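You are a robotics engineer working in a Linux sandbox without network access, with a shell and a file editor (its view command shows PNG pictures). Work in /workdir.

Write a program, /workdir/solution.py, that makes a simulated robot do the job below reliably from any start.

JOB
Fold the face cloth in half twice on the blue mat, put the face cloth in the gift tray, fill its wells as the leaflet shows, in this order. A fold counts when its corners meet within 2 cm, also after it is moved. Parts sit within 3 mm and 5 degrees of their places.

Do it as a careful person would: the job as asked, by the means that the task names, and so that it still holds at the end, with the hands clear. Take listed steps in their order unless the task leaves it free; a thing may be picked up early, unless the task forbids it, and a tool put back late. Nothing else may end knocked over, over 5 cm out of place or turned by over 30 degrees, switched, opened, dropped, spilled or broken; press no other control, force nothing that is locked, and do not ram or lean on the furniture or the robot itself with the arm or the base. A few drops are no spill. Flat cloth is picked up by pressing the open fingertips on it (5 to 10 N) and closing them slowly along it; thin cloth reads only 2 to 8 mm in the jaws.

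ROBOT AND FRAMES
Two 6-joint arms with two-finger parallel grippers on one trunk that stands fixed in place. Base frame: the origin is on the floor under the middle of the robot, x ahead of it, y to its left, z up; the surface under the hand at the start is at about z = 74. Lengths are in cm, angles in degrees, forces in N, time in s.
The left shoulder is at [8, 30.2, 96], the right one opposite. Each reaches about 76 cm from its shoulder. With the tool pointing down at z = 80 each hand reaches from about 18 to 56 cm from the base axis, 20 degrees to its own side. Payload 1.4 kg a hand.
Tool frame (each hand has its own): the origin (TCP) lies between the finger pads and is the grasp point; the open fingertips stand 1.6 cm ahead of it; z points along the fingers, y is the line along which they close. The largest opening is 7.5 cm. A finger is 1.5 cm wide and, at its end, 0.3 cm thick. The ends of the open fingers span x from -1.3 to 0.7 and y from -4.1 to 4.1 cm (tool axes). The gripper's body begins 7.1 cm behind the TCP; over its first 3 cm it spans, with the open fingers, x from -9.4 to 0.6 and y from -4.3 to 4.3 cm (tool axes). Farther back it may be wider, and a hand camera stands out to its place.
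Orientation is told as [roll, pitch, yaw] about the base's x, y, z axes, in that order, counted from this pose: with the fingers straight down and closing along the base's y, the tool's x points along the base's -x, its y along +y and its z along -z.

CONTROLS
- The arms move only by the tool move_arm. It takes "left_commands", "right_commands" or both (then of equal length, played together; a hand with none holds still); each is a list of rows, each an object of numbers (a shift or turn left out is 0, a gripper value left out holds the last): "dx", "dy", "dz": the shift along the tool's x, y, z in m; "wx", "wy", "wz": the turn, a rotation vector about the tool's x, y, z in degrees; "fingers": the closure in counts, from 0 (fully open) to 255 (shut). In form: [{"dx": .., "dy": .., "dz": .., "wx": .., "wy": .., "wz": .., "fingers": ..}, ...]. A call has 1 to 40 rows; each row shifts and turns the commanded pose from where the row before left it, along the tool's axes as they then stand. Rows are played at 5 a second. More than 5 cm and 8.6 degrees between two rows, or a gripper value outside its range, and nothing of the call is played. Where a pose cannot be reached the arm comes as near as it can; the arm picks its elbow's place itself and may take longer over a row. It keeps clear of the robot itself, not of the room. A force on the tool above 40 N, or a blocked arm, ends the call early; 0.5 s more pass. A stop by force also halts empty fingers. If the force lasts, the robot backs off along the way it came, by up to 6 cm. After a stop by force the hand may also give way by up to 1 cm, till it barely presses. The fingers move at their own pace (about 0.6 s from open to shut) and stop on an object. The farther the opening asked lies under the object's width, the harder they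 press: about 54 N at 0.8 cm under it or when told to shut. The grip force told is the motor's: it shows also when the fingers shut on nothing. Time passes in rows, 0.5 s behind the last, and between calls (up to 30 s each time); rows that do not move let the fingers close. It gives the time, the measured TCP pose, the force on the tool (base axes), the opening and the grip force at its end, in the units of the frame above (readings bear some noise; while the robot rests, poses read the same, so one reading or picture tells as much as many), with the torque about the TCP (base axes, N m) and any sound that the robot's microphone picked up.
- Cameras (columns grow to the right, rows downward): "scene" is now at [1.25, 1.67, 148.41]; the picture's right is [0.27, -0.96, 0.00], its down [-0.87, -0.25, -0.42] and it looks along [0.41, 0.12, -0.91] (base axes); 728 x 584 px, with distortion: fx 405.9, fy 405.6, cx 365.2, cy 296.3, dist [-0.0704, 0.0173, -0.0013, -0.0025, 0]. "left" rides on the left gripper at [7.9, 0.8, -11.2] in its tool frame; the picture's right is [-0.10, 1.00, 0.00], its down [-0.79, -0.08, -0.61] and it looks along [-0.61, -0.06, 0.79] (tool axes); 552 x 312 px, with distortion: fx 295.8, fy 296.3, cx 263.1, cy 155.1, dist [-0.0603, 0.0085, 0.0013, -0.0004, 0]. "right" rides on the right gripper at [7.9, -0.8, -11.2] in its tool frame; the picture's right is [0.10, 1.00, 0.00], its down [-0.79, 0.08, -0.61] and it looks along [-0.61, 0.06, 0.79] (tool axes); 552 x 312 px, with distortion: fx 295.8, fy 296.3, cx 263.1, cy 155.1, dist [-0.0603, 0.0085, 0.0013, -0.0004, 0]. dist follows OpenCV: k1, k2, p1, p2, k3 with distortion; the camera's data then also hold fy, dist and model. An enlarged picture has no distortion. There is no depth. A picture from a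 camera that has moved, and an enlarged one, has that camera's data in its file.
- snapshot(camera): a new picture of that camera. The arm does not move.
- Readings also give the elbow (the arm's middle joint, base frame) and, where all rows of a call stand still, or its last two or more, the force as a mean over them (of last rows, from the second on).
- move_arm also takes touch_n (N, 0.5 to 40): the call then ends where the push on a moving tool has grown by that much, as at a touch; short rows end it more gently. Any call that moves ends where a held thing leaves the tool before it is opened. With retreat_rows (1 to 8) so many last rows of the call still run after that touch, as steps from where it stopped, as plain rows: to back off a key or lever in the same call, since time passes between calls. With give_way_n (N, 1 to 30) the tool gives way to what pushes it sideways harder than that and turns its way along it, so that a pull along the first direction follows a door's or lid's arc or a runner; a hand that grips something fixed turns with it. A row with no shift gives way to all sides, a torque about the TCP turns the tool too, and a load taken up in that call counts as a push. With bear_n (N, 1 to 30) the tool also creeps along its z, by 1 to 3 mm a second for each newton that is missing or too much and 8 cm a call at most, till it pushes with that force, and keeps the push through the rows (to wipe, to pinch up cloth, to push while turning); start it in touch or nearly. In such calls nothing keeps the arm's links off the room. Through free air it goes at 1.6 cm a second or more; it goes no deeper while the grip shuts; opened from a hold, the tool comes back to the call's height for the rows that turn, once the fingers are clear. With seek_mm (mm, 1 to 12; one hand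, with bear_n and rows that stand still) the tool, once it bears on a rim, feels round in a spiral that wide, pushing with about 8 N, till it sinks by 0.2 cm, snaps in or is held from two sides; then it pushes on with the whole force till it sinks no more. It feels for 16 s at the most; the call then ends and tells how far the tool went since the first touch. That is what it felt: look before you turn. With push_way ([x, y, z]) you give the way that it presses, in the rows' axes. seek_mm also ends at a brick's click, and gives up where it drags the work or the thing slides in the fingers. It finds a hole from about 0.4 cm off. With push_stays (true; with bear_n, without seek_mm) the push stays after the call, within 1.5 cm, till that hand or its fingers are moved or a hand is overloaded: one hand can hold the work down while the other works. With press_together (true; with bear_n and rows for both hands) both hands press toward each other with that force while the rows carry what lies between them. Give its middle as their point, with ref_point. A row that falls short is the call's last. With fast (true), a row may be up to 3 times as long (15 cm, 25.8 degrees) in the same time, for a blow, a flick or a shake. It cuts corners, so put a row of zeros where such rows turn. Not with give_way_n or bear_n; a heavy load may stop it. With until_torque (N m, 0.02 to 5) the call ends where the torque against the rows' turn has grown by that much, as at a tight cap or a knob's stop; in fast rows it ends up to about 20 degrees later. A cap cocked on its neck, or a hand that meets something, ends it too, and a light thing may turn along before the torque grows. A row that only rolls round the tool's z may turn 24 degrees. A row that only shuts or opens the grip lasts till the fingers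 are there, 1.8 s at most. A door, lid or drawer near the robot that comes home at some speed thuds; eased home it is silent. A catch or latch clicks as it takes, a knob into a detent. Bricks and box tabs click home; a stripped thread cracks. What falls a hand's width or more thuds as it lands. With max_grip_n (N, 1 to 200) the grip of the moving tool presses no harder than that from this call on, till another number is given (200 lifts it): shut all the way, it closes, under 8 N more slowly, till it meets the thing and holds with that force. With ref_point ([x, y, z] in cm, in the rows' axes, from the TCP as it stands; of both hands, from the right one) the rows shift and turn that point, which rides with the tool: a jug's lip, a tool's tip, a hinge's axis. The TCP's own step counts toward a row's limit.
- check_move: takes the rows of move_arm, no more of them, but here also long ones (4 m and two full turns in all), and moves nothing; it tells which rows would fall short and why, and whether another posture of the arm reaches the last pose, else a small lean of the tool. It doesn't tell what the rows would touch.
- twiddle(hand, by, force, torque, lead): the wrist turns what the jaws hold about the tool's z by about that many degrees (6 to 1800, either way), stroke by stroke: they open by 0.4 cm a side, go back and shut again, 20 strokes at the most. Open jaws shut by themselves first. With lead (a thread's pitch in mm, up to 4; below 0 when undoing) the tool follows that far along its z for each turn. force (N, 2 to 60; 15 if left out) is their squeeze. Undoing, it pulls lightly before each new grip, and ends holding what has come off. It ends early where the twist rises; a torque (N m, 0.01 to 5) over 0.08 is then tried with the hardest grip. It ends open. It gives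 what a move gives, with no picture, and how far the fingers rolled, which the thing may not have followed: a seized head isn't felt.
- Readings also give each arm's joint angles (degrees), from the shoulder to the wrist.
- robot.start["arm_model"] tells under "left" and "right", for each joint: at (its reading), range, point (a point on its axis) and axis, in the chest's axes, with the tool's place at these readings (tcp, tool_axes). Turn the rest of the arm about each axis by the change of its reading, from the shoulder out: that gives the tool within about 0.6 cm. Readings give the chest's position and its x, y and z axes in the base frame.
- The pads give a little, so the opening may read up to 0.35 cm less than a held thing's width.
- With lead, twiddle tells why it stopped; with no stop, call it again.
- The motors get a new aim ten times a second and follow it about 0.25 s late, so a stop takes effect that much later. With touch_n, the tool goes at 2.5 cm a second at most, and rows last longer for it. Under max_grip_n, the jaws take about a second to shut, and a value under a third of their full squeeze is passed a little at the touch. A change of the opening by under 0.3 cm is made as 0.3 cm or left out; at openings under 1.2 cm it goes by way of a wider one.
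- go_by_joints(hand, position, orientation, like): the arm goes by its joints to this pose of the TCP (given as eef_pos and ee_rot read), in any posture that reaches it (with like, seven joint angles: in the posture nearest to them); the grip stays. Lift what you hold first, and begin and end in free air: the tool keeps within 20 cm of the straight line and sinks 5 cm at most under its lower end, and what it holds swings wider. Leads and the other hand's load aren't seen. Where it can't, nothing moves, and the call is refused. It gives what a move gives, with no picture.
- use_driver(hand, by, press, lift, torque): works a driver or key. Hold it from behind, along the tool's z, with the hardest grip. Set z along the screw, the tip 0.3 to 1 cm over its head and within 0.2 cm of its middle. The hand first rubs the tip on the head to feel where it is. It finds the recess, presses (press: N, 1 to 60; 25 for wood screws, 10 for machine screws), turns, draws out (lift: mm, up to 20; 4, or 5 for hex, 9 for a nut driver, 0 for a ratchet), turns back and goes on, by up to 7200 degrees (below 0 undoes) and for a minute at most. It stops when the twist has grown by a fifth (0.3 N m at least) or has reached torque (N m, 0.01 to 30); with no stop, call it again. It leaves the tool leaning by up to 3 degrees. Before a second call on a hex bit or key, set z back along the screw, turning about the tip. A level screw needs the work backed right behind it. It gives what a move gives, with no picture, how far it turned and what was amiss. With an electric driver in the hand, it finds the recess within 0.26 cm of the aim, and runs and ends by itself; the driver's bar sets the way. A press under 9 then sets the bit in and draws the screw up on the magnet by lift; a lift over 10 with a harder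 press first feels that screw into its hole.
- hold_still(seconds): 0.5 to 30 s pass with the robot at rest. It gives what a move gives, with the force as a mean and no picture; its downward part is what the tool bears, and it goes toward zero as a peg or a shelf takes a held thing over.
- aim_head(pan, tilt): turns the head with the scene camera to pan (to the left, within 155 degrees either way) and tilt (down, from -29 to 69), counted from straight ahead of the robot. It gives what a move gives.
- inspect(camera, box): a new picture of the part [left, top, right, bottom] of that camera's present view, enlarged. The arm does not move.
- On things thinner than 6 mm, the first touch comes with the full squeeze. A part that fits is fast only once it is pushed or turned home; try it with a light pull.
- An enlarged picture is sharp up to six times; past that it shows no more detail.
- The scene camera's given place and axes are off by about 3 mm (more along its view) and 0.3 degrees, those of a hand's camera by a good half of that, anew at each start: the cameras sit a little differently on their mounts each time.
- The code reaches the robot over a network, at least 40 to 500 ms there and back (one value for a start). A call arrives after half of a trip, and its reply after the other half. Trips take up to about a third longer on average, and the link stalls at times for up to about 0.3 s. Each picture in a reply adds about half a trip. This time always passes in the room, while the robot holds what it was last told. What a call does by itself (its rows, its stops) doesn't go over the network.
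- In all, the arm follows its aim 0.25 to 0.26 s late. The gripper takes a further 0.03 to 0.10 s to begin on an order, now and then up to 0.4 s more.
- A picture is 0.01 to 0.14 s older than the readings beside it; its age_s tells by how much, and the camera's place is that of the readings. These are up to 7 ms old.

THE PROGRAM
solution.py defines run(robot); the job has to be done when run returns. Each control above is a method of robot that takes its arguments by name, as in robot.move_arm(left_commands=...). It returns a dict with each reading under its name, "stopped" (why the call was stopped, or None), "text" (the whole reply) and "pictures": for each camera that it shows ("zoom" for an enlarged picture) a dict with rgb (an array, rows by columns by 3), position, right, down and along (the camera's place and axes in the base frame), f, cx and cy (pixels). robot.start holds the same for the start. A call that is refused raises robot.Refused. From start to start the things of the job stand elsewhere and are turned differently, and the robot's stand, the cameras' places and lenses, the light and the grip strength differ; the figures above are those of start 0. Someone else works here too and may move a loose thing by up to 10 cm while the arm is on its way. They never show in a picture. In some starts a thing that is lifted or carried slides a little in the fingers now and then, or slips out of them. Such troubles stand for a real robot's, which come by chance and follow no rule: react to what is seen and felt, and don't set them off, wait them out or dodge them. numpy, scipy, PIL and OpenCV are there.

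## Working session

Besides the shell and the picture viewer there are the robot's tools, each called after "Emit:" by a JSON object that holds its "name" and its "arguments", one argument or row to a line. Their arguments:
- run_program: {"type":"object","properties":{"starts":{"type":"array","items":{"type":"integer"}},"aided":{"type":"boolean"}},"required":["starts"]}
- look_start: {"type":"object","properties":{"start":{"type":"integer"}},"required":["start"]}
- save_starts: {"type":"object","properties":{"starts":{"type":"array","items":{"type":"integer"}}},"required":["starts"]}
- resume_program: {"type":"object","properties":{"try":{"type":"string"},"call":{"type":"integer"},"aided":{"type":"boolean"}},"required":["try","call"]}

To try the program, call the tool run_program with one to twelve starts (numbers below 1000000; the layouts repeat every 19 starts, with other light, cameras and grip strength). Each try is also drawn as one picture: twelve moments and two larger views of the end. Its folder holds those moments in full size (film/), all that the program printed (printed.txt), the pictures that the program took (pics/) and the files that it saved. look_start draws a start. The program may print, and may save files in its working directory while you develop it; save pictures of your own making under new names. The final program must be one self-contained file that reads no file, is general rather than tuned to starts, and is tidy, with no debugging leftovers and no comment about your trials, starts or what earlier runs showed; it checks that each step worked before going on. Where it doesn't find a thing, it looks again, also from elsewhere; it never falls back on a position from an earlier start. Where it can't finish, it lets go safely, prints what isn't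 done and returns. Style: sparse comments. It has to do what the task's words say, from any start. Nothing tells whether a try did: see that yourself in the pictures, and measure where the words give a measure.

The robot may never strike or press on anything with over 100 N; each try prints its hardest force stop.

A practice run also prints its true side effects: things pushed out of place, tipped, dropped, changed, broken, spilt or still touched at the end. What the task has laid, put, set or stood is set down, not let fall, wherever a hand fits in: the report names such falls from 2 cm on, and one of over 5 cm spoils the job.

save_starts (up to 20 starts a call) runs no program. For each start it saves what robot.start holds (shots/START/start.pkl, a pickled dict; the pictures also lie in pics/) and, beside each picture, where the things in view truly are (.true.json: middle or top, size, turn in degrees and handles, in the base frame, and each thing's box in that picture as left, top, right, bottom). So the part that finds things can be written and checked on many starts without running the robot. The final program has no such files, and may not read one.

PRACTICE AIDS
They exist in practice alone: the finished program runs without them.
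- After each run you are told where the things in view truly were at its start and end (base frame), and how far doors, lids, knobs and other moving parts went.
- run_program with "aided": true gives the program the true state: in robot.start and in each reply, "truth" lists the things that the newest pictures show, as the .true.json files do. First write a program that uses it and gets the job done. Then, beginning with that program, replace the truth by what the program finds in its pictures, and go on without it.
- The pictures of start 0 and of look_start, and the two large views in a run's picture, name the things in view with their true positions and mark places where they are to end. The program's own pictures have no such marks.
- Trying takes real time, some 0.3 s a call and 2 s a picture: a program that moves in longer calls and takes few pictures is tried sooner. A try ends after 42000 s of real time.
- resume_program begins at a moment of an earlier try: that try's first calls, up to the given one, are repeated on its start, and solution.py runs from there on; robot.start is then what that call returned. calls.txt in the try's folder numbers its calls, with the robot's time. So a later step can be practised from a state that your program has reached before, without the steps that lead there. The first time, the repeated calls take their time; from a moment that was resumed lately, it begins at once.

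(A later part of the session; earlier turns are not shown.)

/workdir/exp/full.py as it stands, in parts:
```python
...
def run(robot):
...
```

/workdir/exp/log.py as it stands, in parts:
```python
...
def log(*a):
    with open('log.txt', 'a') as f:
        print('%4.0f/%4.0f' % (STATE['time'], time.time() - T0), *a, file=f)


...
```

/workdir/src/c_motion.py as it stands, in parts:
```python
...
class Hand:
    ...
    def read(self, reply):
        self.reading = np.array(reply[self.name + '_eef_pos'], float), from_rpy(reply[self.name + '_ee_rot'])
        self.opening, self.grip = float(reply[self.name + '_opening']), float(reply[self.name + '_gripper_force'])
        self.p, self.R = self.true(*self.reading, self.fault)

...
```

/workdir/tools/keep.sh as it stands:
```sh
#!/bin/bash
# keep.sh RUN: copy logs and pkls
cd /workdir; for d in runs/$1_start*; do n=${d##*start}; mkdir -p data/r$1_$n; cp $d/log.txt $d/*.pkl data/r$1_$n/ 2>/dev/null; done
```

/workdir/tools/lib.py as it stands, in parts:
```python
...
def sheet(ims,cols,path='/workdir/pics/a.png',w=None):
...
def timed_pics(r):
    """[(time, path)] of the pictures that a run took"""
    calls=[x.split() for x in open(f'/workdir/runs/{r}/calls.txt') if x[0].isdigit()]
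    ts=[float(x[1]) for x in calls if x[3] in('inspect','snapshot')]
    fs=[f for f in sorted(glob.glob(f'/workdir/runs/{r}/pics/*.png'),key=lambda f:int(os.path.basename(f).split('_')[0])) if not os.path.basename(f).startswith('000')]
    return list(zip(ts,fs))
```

```bash
cd /workdir; tools/keep.sh 032 >/dev/null 2>&1; for r in data/r032_*; do echo $r; grep "##\|== fold\|put_back\|PRINT Try\|< shortfall\|< corner_leads" $r/log.txt | sed 's#/ *[0-9]* # #; s/\[\[.*\]\] o/o/' | cut -c1-130; done
```

```text
data/r032_152
 145 < corner_leads [ 1.9 -0.6]
 151 < corner_leads [ 1.2 -0.4]
 164 == fold_once o0.51 t75.8 1 2-1(1.2 -1.1) 3-0(-0.6 -1.5) max 1.7
 193 < shortfall 0.5580966884057582
 199 < shortfall 0.43206424290502804
 212 == fold_twice o0.26 t77.3 1 1-0(-0.6 -0.1) 2-1(0.9 -1.2) 3-0(-0.7 -0.7) 3-2(-0.9 0.6) max 1.5
 254 ## laid 1(-4.4 -5.9 0.8) 2(-4.2 -7.3 1.3) 3(-5.3 -6.7 1.5) 0(-5.2 -5.9 2.4) max 1.8 t77.7
 261 ## knock 2.4 1(-5.6 -7.9 0.8) 2(-5.1 -9.2 1.3) 3(-6.4 -8.7 1.5) 0(-6.4 -7.8 2.3) max 1.9 t77.5
 267 ## knock 3.2 1(-5.7 -8.4 0.8) 2(-5.1 -9.2 1.2) 3(-6.5 -9.2 1.5) 0(-6.6 -8.3 2.1) max 1.8 t77.5
 272 ## knock 4.0 1(-5.8 -8.7 0.8) 2(-5.1 -9.2 1.2) 3(-6.6 -9.2 1.6) 0(-6.8 -8.6 2.1) max 1.8 t77.5
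 279 ## later 1(-5.8 -8.7 0.8) 2(-5.1 -9.2 1.2) 3(-6.6 -9.2 1.6) 0(-6.8 -8.6 2.1) max 1.8 t77.5
data/r032_153
 132 < corner_leads [ 1.6 -0.3]
 139 < corner_leads [ 1.1 -0.4]
 151 == fold_once o0.53 t75.8 1 2-1(0.9 -0.7) 3-0(-0.5 -0.6) max 1.1
 181 < shortfall 0.12574859347799947
 193 == fold_twice o0.27 t77.4 1 1-0(-0.4 -0.4) 2-1(0.7 -0.7) 3-0(-0.1 -1.4) 3-2(-0.5 -0.3) max 1.4
 234 ## laid 1(-5.4 -6.6 0.8) 2(-4.8 -7.2 1.3) 3(-5.8 -7.0 1.8) 0(-5.8 -5.5 2.3) max 2.0 t77.6
 240 ## knock 2.4 1(-6.6 -8.7 0.8) 2(-6.0 -9.3 1.3) 3(-6.9 -9.1 1.9) 0(-7.1 -7.6 2.3) max 2.0 t77.4
 246 ## knock 3.2 1(-6.6 -9.0 0.8) 2(-6.0 -9.3 1.3) 3(-6.9 -9.3 1.9) 0(-7.2 -7.9 2.4) max 1.8 t77.4
 251 ## knock 4.0 1(-6.7 -9.1 0.8) 2(-6.0 -9.3 1.3) 3(-6.9 -9.3 1.9) 0(-7.3 -8.1 2.3) max 1.8 t77.5
 258 ## later 1(-6.7 -9.1 0.8) 2(-6.0 -9.3 1.3) 3(-6.9 -9.3 1.9) 0(-7.3 -8.1 2.3) max 1.8 t77.5
data/r032_154
 197 < corner_leads [ 1.9 -0.6]
 204 < corner_leads [1.3 0. ]
 217 == fold_once o0.52 t75.7 1 2-1(1.1 -1.3) 3-0(-0.1 -1.2) max 1.7
 249 < shortfall 0.19724316854369806
 261 == fold_twice o0.26 t77.3 1 1-0(-0.4 0.2) 2-1(1.0 -1.3) 3-0(-0.2 -1.1) 3-2(-0.8 -0.1) max 1.6
 304 ## laid 1(-5.6 -5.3 1.0) 2(-4.9 -6.7 1.3) 3(-6.1 -6.9 1.4) 0(-6.0 -6.5 2.5) max 1.6 t77.8
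 311 ## knock 2.4 1(-6.9 -7.7 1.0) 2(-6.0 -9.1 1.2) 3(-7.2 -9.3 1.6) 0(-7.4 -8.7 2.3) max 1.6 t77.4
 317 ## knock 3.2 1(-7.3 -8.3 1.1) 2(-6.4 -9.3 1.1) 3(-7.3 -9.3 1.5) 0(-7.9 -9.0 2.6) max 1.5 t77.4
 322 ## knock 4.0 1(-7.5 -8.6 1.2) 2(-6.4 -9.3 1.1) 3(-7.3 -9.3 1.4) 0(-8.1 -9.3 3.0) max 1.6 t77.7
 329 ## later 1(-7.5 -8.6 1.2) 2(-6.4 -9.3 1.1) 3(-7.3 -9.3 1.4) 0(-8.1 -9.3 3.0) max 1.6 t77.7
data/r032_155
 145 < corner_leads [ 1.3 -1.3]
 153 < corner_leads [ 1.2 -0.8]
 165 == fold_once o0.52 t75.8 1 2-1(0.8 -1.0) 3-0(-0.8 -0.9) max 1.3
 198 < shortfall -0.14873661307798863
 212 == fold_twice o0.28 t77.4 1 1-0(-0.8 0.5) 2-1(0.5 -0.9) 3-0(-0.6 -1.5) 3-2(-0.3 -1.1) max 2.0
 261 ## laid 1(-2.9 -5.0 0.8) 2(-3.9 -6.1 1.5) 3(-5.2 -6.8 1.4) 0(-5.2 -5.7 2.9) max 3.0 t77.6
 269 ## knock 2.4 1(-3.8 -7.0 0.8) 2(-4.8 -8.4 1.1) 3(-5.9 -9.2 0.9) 0(-6.3 -8.1 2.5) max 3.1 t77.4
 275 ## knock 3.2 1(-4.2 -7.6 0.8) 2(-5.1 -9.1 1.8) 3(-6.4 -9.7 3.1) 0(-6.4 -8.6 3.3) max 3.1 t77.7
 282 ## knock 4.0 1(-4.4 -8.0 0.8) 2(-5.2 -9.3 2.4) 3(-6.3 -10.1 3.3) 0(-6.5 -9.0 3.6) max 2.8 t77.9
 289 ## later 1(-4.4 -8.0 0.8) 2(-5.2 -9.3 2.4) 3(-6.3 -10.1 3.3) 0(-6.5 -9.0 3.6) max 2.8 t77.9
data/r032_156
 153 < corner_leads [ 1.5 -0.3]
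 160 < corner_leads [ 0.9 -0.3]
 170 == fold_once o0.52 t75.8 1 2-1(0.6 -0.8) 3-0(-0.9 -1.2) max 1.5
 199 < shortfall 0.9084130231053916
 207 < shortfall -0.0148244615890335
 220 == fold_twice o0.27 t77.2 1 1-0(-0.6 0.3) 2-1(0.2 -0.9) 3-0(-0.8 -0.6) 3-2(-0.5 -0.1) max 1.1
 259 ## laid 1(-4.7 -5.5 0.8) 2(-4.4 -7.3 1.1) 3(-5.6 -6.8 1.5) 0(-5.2 -6.5 2.7) max 1.8 t77.7
 265 ## knock 2.4 1(-5.6 -7.8 0.8) 2(-5.1 -9.3 1.2) 3(-6.3 -9.2 1.5) 0(-6.1 -8.7 2.4) max 1.6 t77.5
 270 ## knock 3.2 1(-5.7 -8.3 0.8) 2(-5.1 -9.3 1.1) 3(-6.3 -9.3 1.6) 0(-6.3 -9.1 2.4) max 1.2 t77.5
 275 ## knock 4.0 1(-5.7 -8.7 0.9) 2(-5.1 -9.3 1.1) 3(-6.3 -9.3 1.6) 0(-6.1 -9.5 3.3) max 1.2 t77.7
 282 ## later 1(-5.7 -8.7 0.9) 2(-5.1 -9.3 1.1) 3(-6.3 -9.3 1.6) 0(-6.1 -9.5 3.3) max 1.2 t77.7
data/r032_157
 189 < corner_leads [ 2.1 -0.8]
 196 < corner_leads [0.6 0.7]
 203 < corner_leads [ 0.9 -0.4]
 217 == fold_once o0.52 t75.8 1 2-1(1.2 -1.1) 3-0(-0.6 -1.3) max 1.6
 258 < shortfall 0.5511681920307119
 266 < shortfall 0.09698977821053956
 280 == fold_twice o0.27 t77.4 1 1-0(-0.4 -0.1) 2-1(0.9 -1.1) 3-0(-0.6 -0.4) 3-2(-1.1 0.7) max 1.4
 333 ## laid 1(-4.8 -5.5 0.8) 2(-4.0 -7.0 1.4) 3(-5.4 -6.0 1.4) 0(-5.2 -5.8 2.2) max 1.7 t77.6
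 341 ## knock 2.4 1(-5.9 -7.8 0.8) 2(-5.1 -9.2 1.4) 3(-6.5 -8.4 1.4) 0(-6.5 -8.1 2.1) max 1.8 t77.5
 348 ## knock 3.2 1(-6.2 -8.1 0.8) 2(-5.1 -9.3 1.3) 3(-6.7 -8.7 1.4) 0(-6.6 -8.4 2.1) max 1.8 t77.5
 354 ## knock 4.0 1(-6.3 -8.5 0.8) 2(-5.1 -9.3 1.3) 3(-6.9 -9.1 1.4) 0(-6.8 -8.8 2.0) max 1.8 t77.5
 362 ## later 1(-6.3 -8.5 0.8) 2(-5.1 -9.3 1.3) 3(-6.9 -9.1 1.4) 0(-6.8 -8.8 2.0) max 1.8 t77.5
data/r032_160
 186 < corner_leads [ 1.6 -0.3]
 193 < corner_leads [1.1 0.1]
 204 == fold_once o0.51 t75.8 1 2-1(1.0 -0.9) 3-0(-0.6 -0.9) max 1.3
 240 < shortfall 0.08792410779518622
 255 == fold_twice o0.27 t77.1 1 1-0(-0.9 -0.1) 2-1(0.7 -0.9) 3-0(-0.6 -1.1) 3-2(-0.4 -0.1) max 1.3
 299 ## laid 1(-4.8 -7.0 0.8) 2(-4.4 -7.9 1.3) 3(-5.6 -7.4 1.7) 0(-5.4 -6.3 2.4) max 1.9 t77.5
 306 ## knock 2.4 1(-6.1 -9.0 0.8) 2(-5.2 -9.3 1.3) 3(-6.8 -9.3 1.7) 0(-6.8 -8.3 2.4) max 1.9 t77.4
 312 ## knock 3.2 1(-6.1 -9.2 0.8) 2(-5.2 -9.3 1.3) 3(-6.8 -9.3 1.6) 0(-6.8 -8.7 2.2) max 1.7 t77.5
 317 ## knock 4.0 1(-6.1 -9.3 0.8) 2(-5.2 -9.3 1.3) 3(-6.8 -9.3 1.6) 0(-6.9 -9.0 2.4) max 1.7 t77.5
 324 ## later 1(-6.1 -9.3 0.8) 2(-5.2 -9.3 1.3) 3(-6.8 -9.3 1.6) 0(-6.9 -9.0 2.4) max 1.7 t77.5
data/r032_162
 122 < corner_leads [ 2.2 -0.5]
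 129 < corner_leads [ 1.  -0.3]
 141 == fold_once o0.52 t75.9 1 2-1(1.3 -1.0) 3-0(-0.4 -1.1) max 1.6
 171 < shortfall -0.02431149422296552
 182 == fold_twice o0.27 t77.0 1 1-0(0.1 -0.3) 2-1(0.9 -1.0) 3-0(-0.4 -0.5) 3-2(-1.4 0.8) max 1.7
 224 ## laid 1(-4.6 -6.0 0.8) 2(-4.4 -6.6 1.3) 3(-5.7 -5.6 1.2) 0(-5.6 -5.1 2.1) max 1.9 t78.0
 230 ## knock 2.4 1(-5.8 -8.4 0.8) 2(-5.5 -8.9 1.4) 3(-6.8 -8.1 1.2) 0(-6.8 -7.5 2.1) max 2.0 t77.6
 236 ## knock 3.2 1(-6.1 -8.9 0.8) 2(-5.8 -9.1 1.4) 3(-7.2 -8.6 1.2) 0(-7.2 -8.0 2.1) max 1.8 t77.6
 241 ## knock 4.0 1(-6.4 -9.0 0.9) 2(-5.8 -9.1 1.4) 3(-7.4 -8.9 1.3) 0(-7.5 -8.2 2.0) max 1.9 t77.6
 247 ## later 1(-6.4 -9.0 0.9) 2(-5.8 -9.1 1.4) 3(-7.4 -8.9 1.3) 0(-7.5 -8.2 2.0) max 1.9 t77.6
data/r032_164
 209 < corner_leads [ 1.6 -0.5]
 216 < corner_leads [ 0.9 -0. ]
 228 == fold_once o0.52 t76.0 1 2-1(1.4 -1.4) 3-0(-0.1 -1.4) max 2.0
 256 < shortfall 0.7437902962816756
 263 < shortfall 0.8161918557799682
 270 < shortfall 0.07862272775738025
 282 == fold_twice o0.28 t77.1 1 1-0(-0.3 1.9) 2-1(1.1 -1.4) 3-0(-0.2 -0.9) 3-2(-1.1 -1.4) max 2.8
 325 ## laid 1(-5.1 -3.0 0.8) 2(-5.0 -4.3 0.8) 3(-6.0 -5.8 0.8) 0(-5.8 -5.1 1.7) max 2.9 t78.9
 332 ## knock 2.4 1(-6.4 -5.2 0.8) 2(-6.2 -6.5 0.8) 3(-7.1 -8.2 0.8) 0(-7.1 -7.4 1.8) max 3.0 t77.7
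 338 ## knock 3.2 1(-6.9 -5.6 0.8) 2(-6.6 -6.9 0.8) 3(-7.6 -8.5 0.8) 0(-7.5 -7.7 1.8) max 3.0 t77.7
 343 ## knock 4.0 1(-7.0 -5.9 0.8) 2(-6.7 -7.1 0.8) 3(-7.7 -8.8 0.8) 0(-7.6 -7.9 1.8) max 3.0 t77.7
 350 ## later 1(-7.0 -5.9 0.8) 2(-6.7 -7.1 0.8) 3(-7.7 -8.8 0.8) 0(-7.6 -7.9 1.8) max 3.0 t77.7
data/r032_165
 189 < corner_leads [ 1.7 -0.8]
 195 < corner_leads [ 0.9 -0.3]
 207 == fold_once o0.53 t75.7 1 2-1(1.1 -1.4) 3-0(-0.6 -1.4) max 1.7
 242 < shortfall 0.2114506726001254
 256 == fold_twice o0.27 t77.2 1 1-0(-0.8 0.3) 2-1(1.0 -1.5) 3-0(-0.9 -0.7) 3-2(-1.0 0.5) max 1.7
 302 ## laid 1(-4.4 -6.8 0.8) 2(-3.9 -7.8 1.4) 3(-5.4 -7.0 1.4) 0(-5.1 -6.3 2.6) max 2.0 t77.6
 310 ## knock 2.4 1(-5.5 -8.7 0.8) 2(-4.6 -9.2 1.3) 3(-6.5 -9.0 1.5) 0(-6.3 -8.3 2.4) max 2.0 t77.5
 316 ## knock 3.2 1(-5.6 -9.0 0.8) 2(-4.6 -9.3 1.3) 3(-6.5 -9.2 1.6) 0(-6.4 -8.6 2.3) max 2.0 t77.5
 322 ## knock 4.0 1(-5.6 -9.1 0.8) 2(-4.6 -9.3 1.2) 3(-6.5 -9.3 1.6) 0(-6.5 -9.0 2.3) max 1.9 t77.5
 330 ## later 1(-5.6 -9.1 0.8) 2(-4.6 -9.3 1.2) 3(-6.5 -9.3 1.6) 0(-6.5 -9.0 2.3) max 1.9 t77.5
data/r032_167
 177 < corner_leads [1.1 0.3]
 183 < corner_leads [ 1.1 -0.1]
 196 == fold_once o0.52 t75.8 1 2-1(1.0 -1.1) 3-0(-0.3 -0.7) max 1.5
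 226 < shortfall -0.13304538246087658
 239 == fold_twice o0.27 t77.1 1 1-0(0.2 -0.1) 2-1(0.7 -1.0) 3-0(-0.2 -1.1) 3-2(-1.1 -0.0) max 1.4
 286 ## laid 1(-5.2 -5.7 0.8) 2(-5.2 -6.1 1.3) 3(-6.3 -5.8 1.7) 0(-6.0 -4.6 2.4) max 1.8 t77.5
 294 ## knock 2.4 1(-6.4 -8.3 0.8) 2(-6.4 -8.7 1.3) 3(-7.4 -8.4 1.8) 0(-7.3 -7.1 2.4) max 1.8 t77.4
 299 ## knock 3.2 1(-6.7 -8.9 0.8) 2(-6.6 -9.3 1.3) 3(-7.7 -9.0 1.7) 0(-7.7 -7.7 2.4) max 1.9 t77.4
 305 ## knock 4.0 1(-6.7 -8.9 0.8) 2(-6.6 -9.3 1.3) 3(-7.7 -9.1 1.7) 0(-7.7 -7.8 2.3) max 1.9 t77.4
 312 ## later 1(-6.7 -8.9 0.8) 2(-6.6 -9.3 1.3) 3(-7.7 -9.1 1.7) 0(-7.7 -7.8 2.3) max 1.9 t77.4
data/r032_170
 121 < corner_leads [ 1.6 -0.6]
 127 < corner_leads [ 1.4 -0.1]
 137 == fold_once o0.52 t75.9 1 2-1(0.9 -0.9) 3-0(-0.5 -1.2) max 1.3
 160 > put_back
 181 < shortfall -0.23577756503833971
 194 == fold_twice o0.27 t77.1 1 1-0(-0.1 0.1) 2-1(0.5 -0.9) 3-0(-0.3 -1.3) 3-2(-0.7 -0.5) max 1.4
 233 ## laid 1(-4.4 -3.9 1.1) 2(-4.3 -6.0 1.4) 3(-5.5 -6.3 1.5) 0(-5.3 -5.6 2.5) max 2.6 t77.7
 240 ## knock 2.4 1(-5.5 -6.0 0.8) 2(-4.8 -8.0 0.8) 3(-6.0 -8.6 0.8) 0(-6.1 -7.7 2.0) max 2.6 t77.4
 246 ## knock 3.2 1(-5.6 -7.0 0.8) 2(-4.9 -8.8 0.9) 3(-6.0 -9.2 0.8) 0(-6.3 -8.4 2.1) max 2.2 t77.4
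 251 ## knock 4.0 1(-5.8 -7.6 0.8) 2(-4.8 -9.2 0.8) 3(-6.0 -9.2 0.8) 0(-6.5 -8.6 2.1) max 1.8 t77.4
 258 ## later 1(-5.8 -7.6 0.8) 2(-4.8 -9.2 0.8) 3(-6.0 -9.2 0.8) 0(-6.5 -8.6 2.1) max 1.8 t77.4
```

```bash
cd /workdir && python3 tools/t67.py data/r032_164 data/r032_155 2>&1 | cut -c1-150; sed -n 1,30p tools/t45.py
```

```text
# data/r032_164 side 1 [1 2 3 0]
 1r l (-32.1 -48.4 25.2) o4.96 1(0.0 0.0 0.5) 2(1.4 1.4 1.7) 3(1.1 -26.0 2.0) 0(1.2 -27.4 0.3) t76.0
18r l (5.8 -25.3 5.9) o4.96 1(0.0 0.0 0.5) 2(1.4 1.4 1.7) 3(1.1 -26.0 2.0) 0(1.2 -27.4 0.3) t76.0
          sighted left 1.34 [30.9 41.3 74. ] -87 lean 0
 1r l (5.9 -26.5 3.2) o4.96 1(0.0 0.0 0.5) 2(1.4 1.4 1.7) 3(1.1 -26.0 2.0) 0(1.2 -27.4 0.3) t76.0
 1r l (5.5 -26.4 3.0) o4.96 1(0.0 0.0 0.5) 2(1.4 1.4 1.7) 3(1.1 -26.0 2.0) 0(1.2 -27.4 0.3) t76.0
 1r l (5.6 -26.5 3.1) o4.96 1(0.0 0.0 0.5) 2(1.4 1.4 1.7) 3(1.1 -26.0 2.0) 0(1.2 -27.4 0.3) t76.0
 7r l (5.7 -26.6 2.7) o4.96 1(0.0 0.0 0.5) 2(1.4 1.4 1.7) 3(1.1 -26.0 2.0) 0(1.2 -27.4 0.3) t76.0
 7r l (5.7 -26.5 1.9) o4.96 1(0.0 0.0 0.5) 2(1.4 1.4 1.7) 3(1.1 -26.0 2.0) 0(1.2 -27.4 0.3) t76.0
10r l (5.6 -24.5 2.0) o0.87 1(0.0 -0.3 0.5) 2(1.4 1.1 1.7) 3(1.7 -25.0 3.5) 0(2.2 -25.6 3.1) t77.5
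 1r l (5.5 -24.4 3.1) o0.81 1(0.0 -0.2 0.5) 2(1.4 1.1 1.7) 3(1.3 -24.5 4.3) 0(2.0 -25.0 4.1) t78.3
 4r l (5.6 -19.4 5.6) o0.81 1(0.0 -0.2 0.5) 2(1.4 1.1 1.7) 3(1.2 -18.3 7.1) 0(2.0 -19.5 6.9) t81.1
15r l (5.0 -2.1 5.7) o0.62 1(0.0 -0.2 0.5) 2(1.3 1.2 1.6) 3(0.5 -0.4 6.1) 0(1.3 -1.4 6.6) t81.1
 1r l (4.8 -2.4 5.4) o0.62 1(0.0 -0.2 0.5) 2(1.3 1.2 1.6) 3(0.4 -0.4 5.7) 0(1.1 -1.4 6.2) t80.8
 1r l (4.8 -2.5 5.4) o0.62 1(0.0 -0.2 0.5) 2(1.3 1.2 1.5) 3(0.4 -0.5 5.7) 0(1.1 -1.5 6.2) t80.7
      < shortfall 0.7437902962816756
 8r l (5.0 -12.4 10.2) o0.62 1(0.0 -0.2 0.5) 2(1.4 1.1 1.7) 3(0.5 -10.6 11.1) 0(1.2 -11.6 11.0) t85.1
10r l (4.7 -2.0 5.5) o0.62 1(0.0 -0.2 0.5) 2(1.3 1.2 1.6) 3(0.2 -0.3 5.9) 0(1.0 -1.3 6.5) t81.2
 1r l (4.9 -1.9 5.4) o0.62 1(0.0 -0.2 0.5) 2(1.3 1.2 1.6) 3(0.4 -0.1 5.7) 0(1.2 -1.1 6.4) t81.2
      < shortfall 0.8161918557799682
 8r l (5.2 -11.6 10.0) o0.62 1(0.0 -0.2 0.5) 2(1.4 1.1 1.7) 3(0.7 -9.7 10.9) 0(1.4 -10.7 10.8) t84.9
10r l (4.9 -0.8 5.3) o0.62 1(0.0 -0.2 0.5) 2(1.3 1.2 1.5) 3(0.5 1.0 5.7) 0(1.2 -0.0 6.1) t81.1
 1r l (4.7 -1.0 5.3) o0.62 1(0.0 -0.2 0.5) 2(1.2 1.2 1.5) 3(0.3 0.8 5.7) 0(1.0 -0.2 6.1) t81.0
      < shortfall 0.07862272775738025
 1r l (4.8 -0.8 4.5) o0.62 1(0.0 -0.2 0.5) 2(1.2 1.2 1.4) 3(0.5 1.2 4.8) 0(1.2 0.2 5.3) t80.6
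 1r l (4.8 -0.7 4.5) o4.31 1(0.0 -0.2 0.5) 2(1.2 1.2 1.4) 3(0.1 2.2 3.4) 0(0.6 1.5 3.6) t78.5
11r l (4.5 6.2 10.1) o4.31 1(0.0 -0.2 0.4) 2(1.1 1.2 0.6) 3(-0.0 2.6 0.6) 0(0.3 1.7 1.8) t77.1
24r l (-32.1 -48.0 25.0) o4.31 1(0.0 -0.2 0.4) 2(1.1 1.2 0.6) 3(-0.0 2.6 0.6) 0(0.3 1.7 1.8) t77.1
# data/r032_155 side 1 [1 2 3 0]
 1r l (-41.8 -59.0 25.0) o4.87 1(0.0 0.0 0.4) 2(0.8 1.0 1.7) 3(-0.8 -26.7 1.7) 0(-0.0 -27.6 0.3) t75.8
21r l (3.5 -25.7 6.1) o4.87 1(0.0 0.0 0.4) 2(0.8 1.0 1.7) 3(-0.8 -26.7 1.7) 0(-0.0 -27.6 0.3) t75.8
          sighted left 1.16 [36.4 26.8 74. ] -91 lean 15
 1r l (3.5 -26.8 3.5) o4.87 1(0.0 0.0 0.4) 2(0.8 1.0 1.7) 3(-0.8 -26.7 1.7) 0(-0.0 -27.6 0.3) t75.8
 1r l (3.4 -27.0 3.0) o4.87 1(0.0 0.0 0.4) 2(0.8 1.0 1.7) 3(-0.8 -26.7 1.7) 0(-0.0 -27.6 0.3) t75.8
 7r l (3.3 -27.1 2.4) o4.87 1(0.0 0.0 0.4) 2(0.8 1.0 1.7) 3(-0.8 -26.7 1.7) 0(-0.0 -27.6 0.3) t75.8
 7r l (3.3 -27.0 1.5) o4.87 1(-0.0 -0.1 0.4) 2(0.8 1.0 1.7) 3(-0.6 -26.6 1.7) 0(-0.0 -27.6 0.3) t75.8
10r l (3.4 -24.8 1.7) o0.67 1(-0.2 -0.5 0.4) 2(0.6 0.3 1.7) 3(-0.1 -24.3 3.6) 0(0.9 -26.2 0.9) t77.6
 1r l (3.3 -24.7 2.9) o0.61 1(-0.2 -0.5 0.4) 2(0.6 0.3 1.7) 3(-0.2 -24.0 4.7) 0(0.8 -25.7 1.7) t78.7
 4r l (3.3 -19.8 5.3) o0.61 1(-0.2 -0.5 0.4) 2(0.6 0.3 1.7) 3(-0.3 -18.6 7.1) 0(0.7 -20.8 4.0) t81.1
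15r l (3.7 -2.8 5.2) o0.52 1(-0.2 -0.5 0.4) 2(0.4 0.3 1.4) 3(0.5 -0.8 5.9) 0(1.1 -4.0 3.8) t79.9
 1r l (3.7 -3.1 5.2) o0.52 1(-0.2 -0.5 0.4) 2(0.4 0.3 1.4) 3(0.6 -1.0 5.8) 0(1.1 -4.5 3.7) t79.8
 1r l (3.6 -3.3 5.4) o0.52 1(-0.2 -0.5 0.4) 2(0.4 0.3 1.5) 3(0.4 -1.2 5.9) 0(1.0 -4.6 3.9) t80.0
      < shortfall -0.14873661307798863
 1r l (3.6 -3.0 4.6) o0.52 1(-0.2 -0.5 0.4) 2(0.4 0.3 1.4) 3(0.5 -0.9 5.3) 0(1.1 -4.4 3.2) t79.3
 1r l (3.7 -3.1 4.6) o4.32 1(-0.2 -0.5 0.4) 2(0.4 0.4 1.4) 3(0.3 0.3 4.4) 0(0.8 -1.7 4.8) t78.8
12r l (3.6 3.9 10.2) o4.32 1(-0.2 -0.5 0.3) 2(0.3 0.4 0.8) 3(0.0 1.5 1.5) 0(0.6 -0.0 3.0) t77.4
30r l (-42.3 -58.6 25.6) o4.32 1(-0.2 -0.5 0.3) 2(0.3 0.4 0.8) 3(0.0 1.5 1.5) 0(0.6 -0.0 3.0) t77.4
exec(open('/workdir/tools/t9.py').read().split("if __name__")[0])
import re,ast
C=lambda l:(lambda m:np.array(ast.literal_eval(m.group(0))) if m else None)(re.search(r'\[\[[-\d.,\[\]]+\]\]',l))
ims=[]
for r in sys.argv[2:]:
    l=[l for l in open(f'runs/{r}/log.txt') if sys.argv[1] in l][0];t=float(l.split('/')[0]);c=C(l)
    best=None
    for x,f in timed_pics(r):
        if x>t-.6 and 'zoom' in f:
            v=View(pic(f))
            if v.holds(c).all() and v.f[0]>1300: break
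    im=v.rgb.copy()
    for i,q in enumerate(v.project(c)): cv2.circle(im,tuple(q.round().astype(int)),3,(255,0,0),-1);cv2.putText(im,str(i),tuple(q.round().astype(int)+4),0,.5,(0,0,0))
    cv2.putText(im,r[-2:],(5,20),0,.7,(0,0,0),2);ims.append(im)
sheet(ims,3,w=500)
```

```bash
cd /workdir && python3 tools/t71.py data/r032_155 data/r032_170 data/r032_153 2>&1 | cut -c1-120 | awk '/^#/{n=0} {n++} n<=23'
```

```text
# data/r032_155 side 1 [1 2 3 0]
 1r r (-4.7 44.1 23.9) o7.51 1(0.0 0.0 0.3) 2(0.5 0.9 0.8) 3(0.3 2.0 1.5) 0(0.8 0.5 3.0) t77.4
18r r (2.6 -2.6 6.4) o7.51 1(0.0 0.0 0.3) 2(0.5 0.9 0.8) 3(0.3 2.0 1.5) 0(0.8 0.5 3.0) t77.4
          sighted right 0.27 [31.3  2.5 74. ] -2 lean 0
 1r r (2.2 -2.5 3.7) o7.51 1(0.0 0.0 0.3) 2(0.5 0.9 0.8) 3(0.3 2.0 1.5) 0(0.8 0.5 3.0) t77.4
 1r r (2.1 -2.3 3.3) o7.51 1(0.0 0.0 0.3) 2(0.5 0.9 0.8) 3(0.3 2.0 1.5) 0(0.8 0.7 2.8) t77.5
 1r r (2.1 -2.4 3.6) o7.51 1(0.0 0.0 0.3) 2(0.5 0.9 0.8) 3(0.3 2.0 1.5) 0(0.8 0.6 2.9) t77.5
 7r r (2.1 -2.3 3.1) o7.51 1(0.0 0.0 0.4) 2(0.5 0.9 0.8) 3(0.3 2.0 1.5) 0(0.9 0.6 2.9) t77.5
 7r r (2.1 -2.2 2.4) o7.48 1(0.0 0.1 0.4) 2(0.6 0.8 0.9) 3(0.4 1.9 1.5) 0(1.1 0.6 3.0) t77.4
10r r (5.5 -2.1 2.6) o1.28 1(5.6 -0.3 1.2) 2(-0.6 0.7 2.0) 3(-1.2 1.7 2.6) 0(-0.5 0.7 6.0) t80.0
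 1r r (5.5 -2.2 3.3) o1.25 1(5.6 -0.2 1.8) 2(-0.6 0.6 2.5) 3(-1.3 1.6 3.1) 0(-0.5 0.6 6.5) t80.5
11r r (10.8 -2.1 15.4) o1.25 1(11.0 -0.4 13.7) 2(-0.8 0.7 14.3) 3(-1.6 1.6 14.8) 0(-1.5 0.7 18.1) t92.1
 1r r (10.9 -2.3 16.5) o1.25 1(11.4 -0.5 14.8) 2(-0.8 0.7 15.3) 3(-1.6 1.7 15.8) 0(-1.6 0.7 19.2) t93.2
15r r (6.4 19.0 16.6) o1.25 1(6.2 20.6 15.0) 2(-0.9 0.5 15.6) 3(-1.9 1.4 16.1) 0(-1.8 0.4 19.4) t93.4
10r r (1.3 17.9 6.6) o1.25 1(1.3 19.8 5.1) 2(-0.9 0.5 5.7) 3(-2.0 1.4 6.2) 0(-1.8 0.4 9.5) t83.5
 4r r (-0.2 17.3 4.2) o1.19 1(-0.5 18.9 2.8) 2(-0.5 0.7 3.6) 3(-1.4 1.5 4.3) 0(0.2 0.8 7.6) t81.6
 1r r (-0.9 17.4 3.9) o1.19 1(-1.1 19.0 2.7) 2(-0.6 0.7 3.4) 3(-1.5 1.5 4.2) 0(0.3 0.7 7.4) t81.4
 1r r (-0.9 17.3 3.5) o1.19 1(-1.3 18.9 2.2) 2(-0.5 0.7 3.0) 3(-1.4 1.5 3.8) 0(0.4 0.8 7.0) t81.0
 8r r (-3.7 16.9 3.3) o7.19 1(-2.9 18.7 0.8) 2(-1.3 1.0 2.1) 3(-2.4 1.7 2.3) 0(-1.9 0.7 3.7) t77.8
 4r r (-4.2 16.9 9.1) o7.19 1(-3.1 18.6 0.8) 2(-1.3 0.8 1.5) 3(-2.7 1.3 1.4) 0(-2.4 0.2 2.9) t77.6
 2r r (0.2 14.3 7.0) o0.00 1(-3.1 18.6 0.8) 2(-1.3 0.8 1.5) 3(-2.7 1.3 1.4) 0(-2.4 0.2 2.9) t77.6
 3r r (0.1 14.3 3.5) o0.00 1(-3.1 18.6 0.8) 2(-1.1 1.0 3.1) 3(-2.3 1.5 3.6) 0(-1.7 0.2 4.6) t78.7
 1r r (0.2 14.4 3.3) o0.00 1(-3.1 18.6 0.8) 2(-1.0 1.0 3.2) 3(-2.2 1.5 3.8) 0(-1.5 0.1 4.8) t78.8
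# data/r032_170 side 1 [1 2 3 0]
 1r r (-5.7 45.5 23.7) o7.52 1(0.0 0.0 0.3) 2(0.5 0.9 0.9) 3(-0.2 1.4 1.4) 0(0.1 0.1 3.0) t77.1
18r r (2.3 -2.4 6.5) o7.52 1(0.0 0.0 0.3) 2(0.5 0.9 0.9) 3(-0.2 1.4 1.4) 0(0.1 0.1 3.0) t77.1
          sighted right 0.71 [28.2  4.6 74. ] 4 lean 0
 1r r (1.6 -2.5 3.7) o7.52 1(0.0 0.0 0.3) 2(0.5 0.9 0.9) 3(-0.2 1.4 1.4) 0(0.1 0.1 3.0) t77.1
 1r r (1.7 -2.5 3.5) o7.52 1(0.0 0.0 0.3) 2(0.5 0.9 0.9) 3(-0.2 1.4 1.4) 0(0.1 0.1 3.1) t77.1
 7r r (1.7 -2.5 2.8) o7.52 1(0.0 0.0 0.3) 2(0.6 0.9 0.9) 3(-0.2 1.4 1.4) 0(0.3 0.2 3.2) t77.2
 7r r (1.8 -2.4 2.5) o7.48 1(0.0 0.0 0.3) 2(0.6 0.9 0.9) 3(-0.1 1.4 1.4) 0(0.4 0.2 3.2) t77.2
10r r (4.8 -2.4 2.6) o1.20 1(4.7 -0.5 1.7) 2(-0.4 1.1 2.2) 3(-1.2 1.2 2.5) 0(-0.5 0.7 4.4) t79.1
 1r r (4.9 -2.4 3.4) o1.16 1(4.8 -0.5 2.2) 2(-0.4 1.1 2.7) 3(-1.2 1.1 3.0) 0(-0.5 0.7 4.9) t79.6
12r r (10.8 -2.5 15.4) o1.12 1(10.8 -0.7 14.0) 2(-0.5 1.0 14.3) 3(-1.2 1.1 14.4) 0(-1.0 0.5 16.5) t91.4
 1r r (11.1 -2.6 16.6) o1.12 1(11.3 -0.7 15.3) 2(-0.4 1.0 15.5) 3(-1.2 1.1 15.6) 0(-1.0 0.5 17.7) t92.7
14r r (5.2 17.6 16.9) o1.12 1(4.6 19.0 16.0) 2(-0.6 0.9 16.2) 3(-1.5 0.9 16.4) 0(-1.1 0.2 18.3) t93.4
10r r (0.2 16.1 6.8) o1.12 1(-0.2 17.7 5.9) 2(-0.6 1.0 6.1) 3(-1.5 0.9 6.3) 0(-1.2 0.3 8.2) t83.3
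 4r r (-0.9 15.6 4.3) o1.12 1(-1.5 17.0 3.5) 2(-0.5 1.0 4.0) 3(-1.3 0.9 4.4) 0(-0.3 0.6 6.2) t80.8
 1r r (-1.8 15.4 4.0) o1.12 1(-2.3 16.9 3.2) 2(-0.4 1.0 3.7) 3(-1.2 1.0 4.1) 0(-0.2 0.6 5.9) t80.4
 1r r (-1.9 15.4 3.5) o1.12 1(-2.5 17.0 2.7) 2(-0.4 1.0 3.1) 3(-1.2 0.9 3.6) 0(-0.2 0.6 5.4) t79.9
 8r r (-5.0 14.6 3.4) o7.24 1(-5.4 15.3 1.4) 2(-0.5 2.1 1.8) 3(-1.7 2.1 2.1) 0(-0.8 1.8 3.1) t77.9
 4r r (-5.2 14.7 9.2) o7.20 1(-5.5 15.2 1.1) 2(-0.5 2.0 1.4) 3(-1.7 2.0 1.5) 0(-1.3 1.3 2.5) t77.7
 2r r (-0.7 12.6 7.1) o0.00 1(-5.5 15.2 1.1) 2(-0.5 2.0 1.4) 3(-1.7 2.0 1.5) 0(-1.3 1.3 2.5) t77.7
 3r r (-1.0 12.7 3.4) o0.00 1(-5.5 15.3 1.3) 2(-0.5 2.1 1.5) 3(-1.6 2.1 1.7) 0(-1.0 1.4 3.1) t77.9
 1r r (-0.9 12.8 3.4) o0.00 1(-5.5 15.3 1.3) 2(-0.4 2.1 1.4) 3(-1.6 2.1 1.5) 0(-1.1 1.4 3.3) t77.8
13r r (-3.2 14.2 7.8) o0.00 1(-7.1 16.9 0.8) 2(0.1 2.1 0.8) 3(-1.3 2.3 0.8) 0(-1.1 1.4 2.0) t77.4
# data/r032_153 side 1 [1 2 3 0]
 1r r (0.1 46.3 24.2) o7.50 1(0.0 0.0 0.4) 2(0.7 0.7 0.9) 3(0.2 1.0 1.6) 0(0.4 -0.4 2.1) t77.4
18r r (2.7 -2.7 6.2) o7.50 1(0.0 0.0 0.4) 2(0.7 0.7 0.9) 3(0.2 1.0 1.6) 0(0.4 -0.4 2.1) t77.4
          sighted right 0.46 [27.9  5.5 74. ] -4 lean 0
 1r r (2.4 -2.9 3.8) o7.50 1(0.0 0.0 0.4) 2(0.7 0.7 0.9) 3(0.2 1.0 1.6) 0(0.4 -0.4 2.1) t77.4
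 1r r (2.7 -2.8 3.4) o7.50 1(0.0 0.0 0.4) 2(0.7 0.7 0.9) 3(0.2 1.0 1.6) 0(0.4 -0.4 2.1) t77.4
 1r r (2.6 -2.8 3.4) o7.50 1(0.0 0.0 0.4) 2(0.7 0.7 0.9) 3(0.2 1.0 1.6) 0(0.4 -0.4 2.2) t77.4
 1r r (2.7 -2.9 3.8) o7.50 1(0.0 0.0 0.4) 2(0.7 0.7 0.9) 3(0.2 1.0 1.6) 0(0.4 -0.4 2.2) t77.4
 7r r (2.7 -2.8 3.1) o7.50 1(0.0 0.0 0.4) 2(0.7 0.7 0.9) 3(0.2 1.0 1.6) 0(0.4 -0.4 2.2) t77.4
 7r r (2.7 -2.7 2.3) o7.47 1(0.0 0.0 0.4) 2(0.7 0.7 0.9) 3(0.2 1.0 1.6) 0(0.4 -0.4 2.2) t77.3
10r r (6.1 -2.4 2.5) o1.38 1(4.4 -1.1 1.4) 2(0.3 1.6 2.3) 3(-0.2 1.5 3.5) 0(0.2 0.6 4.4) t79.1
 1r r (6.2 -2.4 3.3) o1.30 1(4.6 -1.0 2.0) 2(0.4 1.6 2.9) 3(-0.2 1.5 4.1) 0(0.2 0.5 5.0) t79.7
11r r (11.6 -2.4 15.4) o1.25 1(9.9 -1.0 13.7) 2(0.4 1.7 14.5) 3(-0.5 1.5 15.6) 0(-0.3 0.5 16.6) t91.6
 1r r (11.7 -2.6 16.7) o1.23 1(10.2 -1.1 15.1) 2(0.4 1.7 15.9) 3(-0.6 1.5 16.9) 0(-0.4 0.6 17.9) t92.9
15r r (8.7 19.5 16.5) o1.23 1(7.1 20.8 15.0) 2(0.5 1.7 15.8) 3(-0.5 1.6 16.8) 0(-0.4 0.7 17.9) t92.9
10r r (3.7 19.8 6.3) o1.23 1(2.3 21.3 4.8) 2(0.6 1.7 5.6) 3(-0.5 1.6 6.6) 0(-0.4 0.7 7.6) t82.6
 4r r (2.7 19.8 4.1) o1.20 1(1.2 21.4 3.6) 2(0.6 1.6 4.1) 3(-0.0 1.5 4.9) 0(0.6 0.5 6.2) t80.8
 1r r (2.0 19.8 4.0) o1.20 1(0.7 21.5 3.5) 2(0.5 1.5 4.0) 3(-0.0 1.4 4.8) 0(0.7 0.5 6.1) t80.6
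 1r r (1.8 20.0 3.6) o1.20 1(0.4 21.6 3.1) 2(0.6 1.6 3.6) 3(0.1 1.5 4.4) 0(0.8 0.5 5.7) t80.2
 8r r (-1.6 20.5 3.4) o7.20 1(-2.8 23.6 0.8) 2(0.6 0.6 1.5) 3(-0.3 0.5 1.9) 0(-0.2 -0.9 2.5) t77.6
 4r r (-1.7 20.6 9.2) o7.20 1(-3.1 23.5 0.8) 2(0.6 0.6 1.3) 3(-0.4 0.4 1.8) 0(-0.5 -1.1 2.3) t77.6
 2r r (1.7 16.6 7.1) o0.00 1(-3.1 23.5 0.8) 2(0.6 0.6 1.3) 3(-0.4 0.4 1.8) 0(-0.5 -1.1 2.3) t77.6
 3r r (1.5 16.7 3.5) o0.00 1(-3.1 23.6 0.8) 2(0.5 0.5 1.4) 3(-0.5 0.3 1.9) 0(-0.7 -1.3 2.4) t77.6
```

```bash
cd /workdir && grep -l shortfall tools/*.py; sed -n 1,117p src/g_clothsee.py | sed -n '/def edge_offsets/,$p'; grep -n "def timed_pics" -A12 tools/lib.py; grep -n "def sheet" -A12 tools/lib.py; grep "shortfall" data/r032_164/log.txt
```

```text
tools/t67.py
tools/t71.py
def edge_offsets(view, cloth, mat, ends, out, z, span=3.0):
    """How far out from the line between these ends the cloth meets the mat, at each end; None where too little shows."""
    runs, steps = np.linspace(0.03, 0.97, 48), np.arange(-span, span, 0.05)
    px = view.project(at(ends[0] + runs[:, None, None] * (ends[1] - ends[0]) + steps[:, None] * out[:2], z))
    inside, outside = (ndi.uniform_filter1d(sample(share.astype(np.float32), px), 12, axis=1) for share in (cloth, mat))
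    score = np.minimum(inside[:, :-16], outside[:, 16:]) + 0.2 * (inside[:, :-16] - inside[:, 16:] - abs(inside[:, 8:-8] - 0.5))
    seen = score.max(1) > 0.65
    runs, offsets = runs[seen], steps[8:-8][score.argmax(1)][seen]
    if len(runs) < 12 or np.ptp(runs) < 0.4:
        return None
    return least_squares(lambda x: x[0] + (x[1] - x[0]) * runs - offsets, [np.median(offsets)] * 2, loss='cauchy', f_scale=0.15).x


def fit_line(points):
    """A point on the best line, its direction (as the points run), and the points' scatter."""
    mean = points.mean(0)
    _, s, vt = np.linalg.svd(points - mean, full_matrices=False)
    return mean, vt[0] * np.sign(vt[0] @ (points[-1] - points[0])), s[1] / np.sqrt(len(points))


def crossing(one, other):
    return one[0] + one[1] * np.linalg.lstsq(np.c_[one[1], -other[1]], other[0] - one[0], rcond=None)[0][0]


class Corner:
    """A corner of an outline: its place, the headings of its two sides, and how far it is from a crisp right angle."""

    def __init__(self, outline, i, reach=17):
        ring = np.roll(outline, -i, 0)
        ahead, behind = fit_line(ring[2:reach]), fit_line(ring[-2:-reach:-1])
        self.p, self.run = crossing(ahead, behind), 0.2 * i
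        self.ahead, self.behind = heading(ahead[1]), heading(behind[1])
        self.angle = (self.behind - self.ahead) % 360
        self.blunt = np.linalg.norm(ring[np.arange(-4, 5)] - self.p, axis=1).min()
        self.flaw = abs(self.angle - 88) / 30 + self.blunt / 0.3 + (ahead[2] + behind[2]) / 0.15


def corners_of(outline):
    if len(outline) < 60:
        return []
    before, after = outline - np.roll(outline, 8, 0), np.roll(outline, -8, 0) - outline
    bend = np.degrees(np.arctan2(before[:, 0] * after[:, 1] - before[:, 1] * after[:, 0], (before * after).sum(1)))
    peaks = np.nonzero((bend > 45) & (bend == ndi.maximum_filter1d(bend, 13, mode='wrap')))[0]
    return sorted((Corner(outline, i) for i in peaks), key=lambda c: c.flaw)


def corner_pairs(outline):
    """The right and the left corner of each edge that faces away from the robot, the crispest first."""
    corners = [corner for corner in corners_of(outline) if corner.flaw < 2.2]
    pairs = [(a, b) for a, b in product(corners, corners)
             if a.flaw + b.flaw < 3.3 and 23 < (b.run - a.run) % (0.2 * len(outline)) < 33 and a.p[1] < b.p[1]]
    return sorted(pairs, key=lambda pair: pair[0].flaw + pair[1].flaw)[:3]


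def quad_of(outline, ahead):
    """The near right, far right, far left and near left corners of a nearly square-cornered outline, or None."""
    if len(outline) < 100:
        return None
    ahead += wrap(cv2.minAreaRect(outline.astype(np.float32))[2] - ahead, 90)
    sides = []
    for out in ahead + np.array([-90, 0, 90, 180]):
        depth, across = outline @ way(out)[:2], outline @ way(out + 90)[:2]
        middle = abs(across - (across.max() + across.min()) / 2) < 0.38 * np.ptp(across)
        side = middle & (depth > (depth.max() + depth.min()) / 2)
        if side.sum() < 10:
            return None
        sides.append(fit_line(outline[side]))
    if max(side[2] for side in sides) > 0.8:
        return None
    return np.array([crossing(sides[k - 1], sides[k]) for k in range(4)])
21:def timed_pics(r):
22-    """[(time, path)] of the pictures that a run took"""
23-    calls=[x.split() for x in open(f'/workdir/runs/{r}/calls.txt') if x[0].isdigit()]
24-    ts=[float(x[1]) for x in calls if x[3] in('inspect','snapshot')]
25-    fs=[f for f in sorted(glob.glob(f'/workdir/runs/{r}/pics/*.png'),key=lambda f:int(os.path.basename(f).split('_')[0])) if not os.path.basename(f).startswith('000')]
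26-    return list(zip(ts,fs))
9:def sheet(ims,cols,path='/workdir/pics/a.png',w=None):
10-    import numpy as np
11-    ims=[Image.fromarray(np.asarray(i)) if not isinstance(i,Image.Image) else i for i in ims]
12-    if w: ims=[i.resize((w,int(i.height*w/i.width)),Image.LANCZOS) for i in ims]
13-    W=max(i.width for i in ims);rows=[ims[k:k+cols] for k in range(0,len(ims),cols)]
14-    H=[max(i.height for i in r) for r in rows]
15-    S=Image.new('RGB',(W*min(cols,len(ims)),sum(H)))
16-    for j,r in enumerate(rows):
17-        for k,i in enumerate(r): S.paste(i,(W*k,sum(H[:j])))
18-    S.save(path)
19-def asview(d,V):
20-    v=V.__new__(V); v.__dict__.update(d); return v
21-def timed_pics(r):
 256/1085 > shortfall
 256/1087 < shortfall 0.7437902962816756
 263/1151 > shortfall
 263/1154 < shortfall 0.8161918557799682
 270/1228 > shortfall
 270/1232 < shortfall 0.07862272775738025
```

```bash
cd /workdir && cat > tools/t74.py <<'EOF'
"""hand pictures at the shortfall measurement: t74.py run..."""
exec(open('/workdir/tools/lib.py').read())
ims=[]
for r in sys.argv[1:]:
    ts=[float(l.split('/')[0]) for l in open(f'/workdir/runs/{r}/log.txt') if '< shortfall' in l]
    P=timed_pics(r)
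    for t in ts:
        f=min((p for p in P if 'left' in p[1] or 'right' in p[1]),key=lambda p:abs(p[0]-t))[1]
        ims.append(Image.open(f).convert('RGB'))
sheet(ims,3)
EOF
head -8 tools/lib.py; python3 tools/t74.py 032_start164 032_start155 032_start156
```

```text
import json,pickle,glob,os,sys
from PIL import Image
def load(*fs):
    g=sys._getframe(1).f_globals
    for f in fs: exec(compile(open('/workdir/src/'+f+'.py').read(),f,'exec'),g)
def pic(path):
    import numpy as np
    d=json.load(open(path.replace('.png','.json'))); d['rgb']=np.array(Image.open(path).convert('RGB')); return d
```

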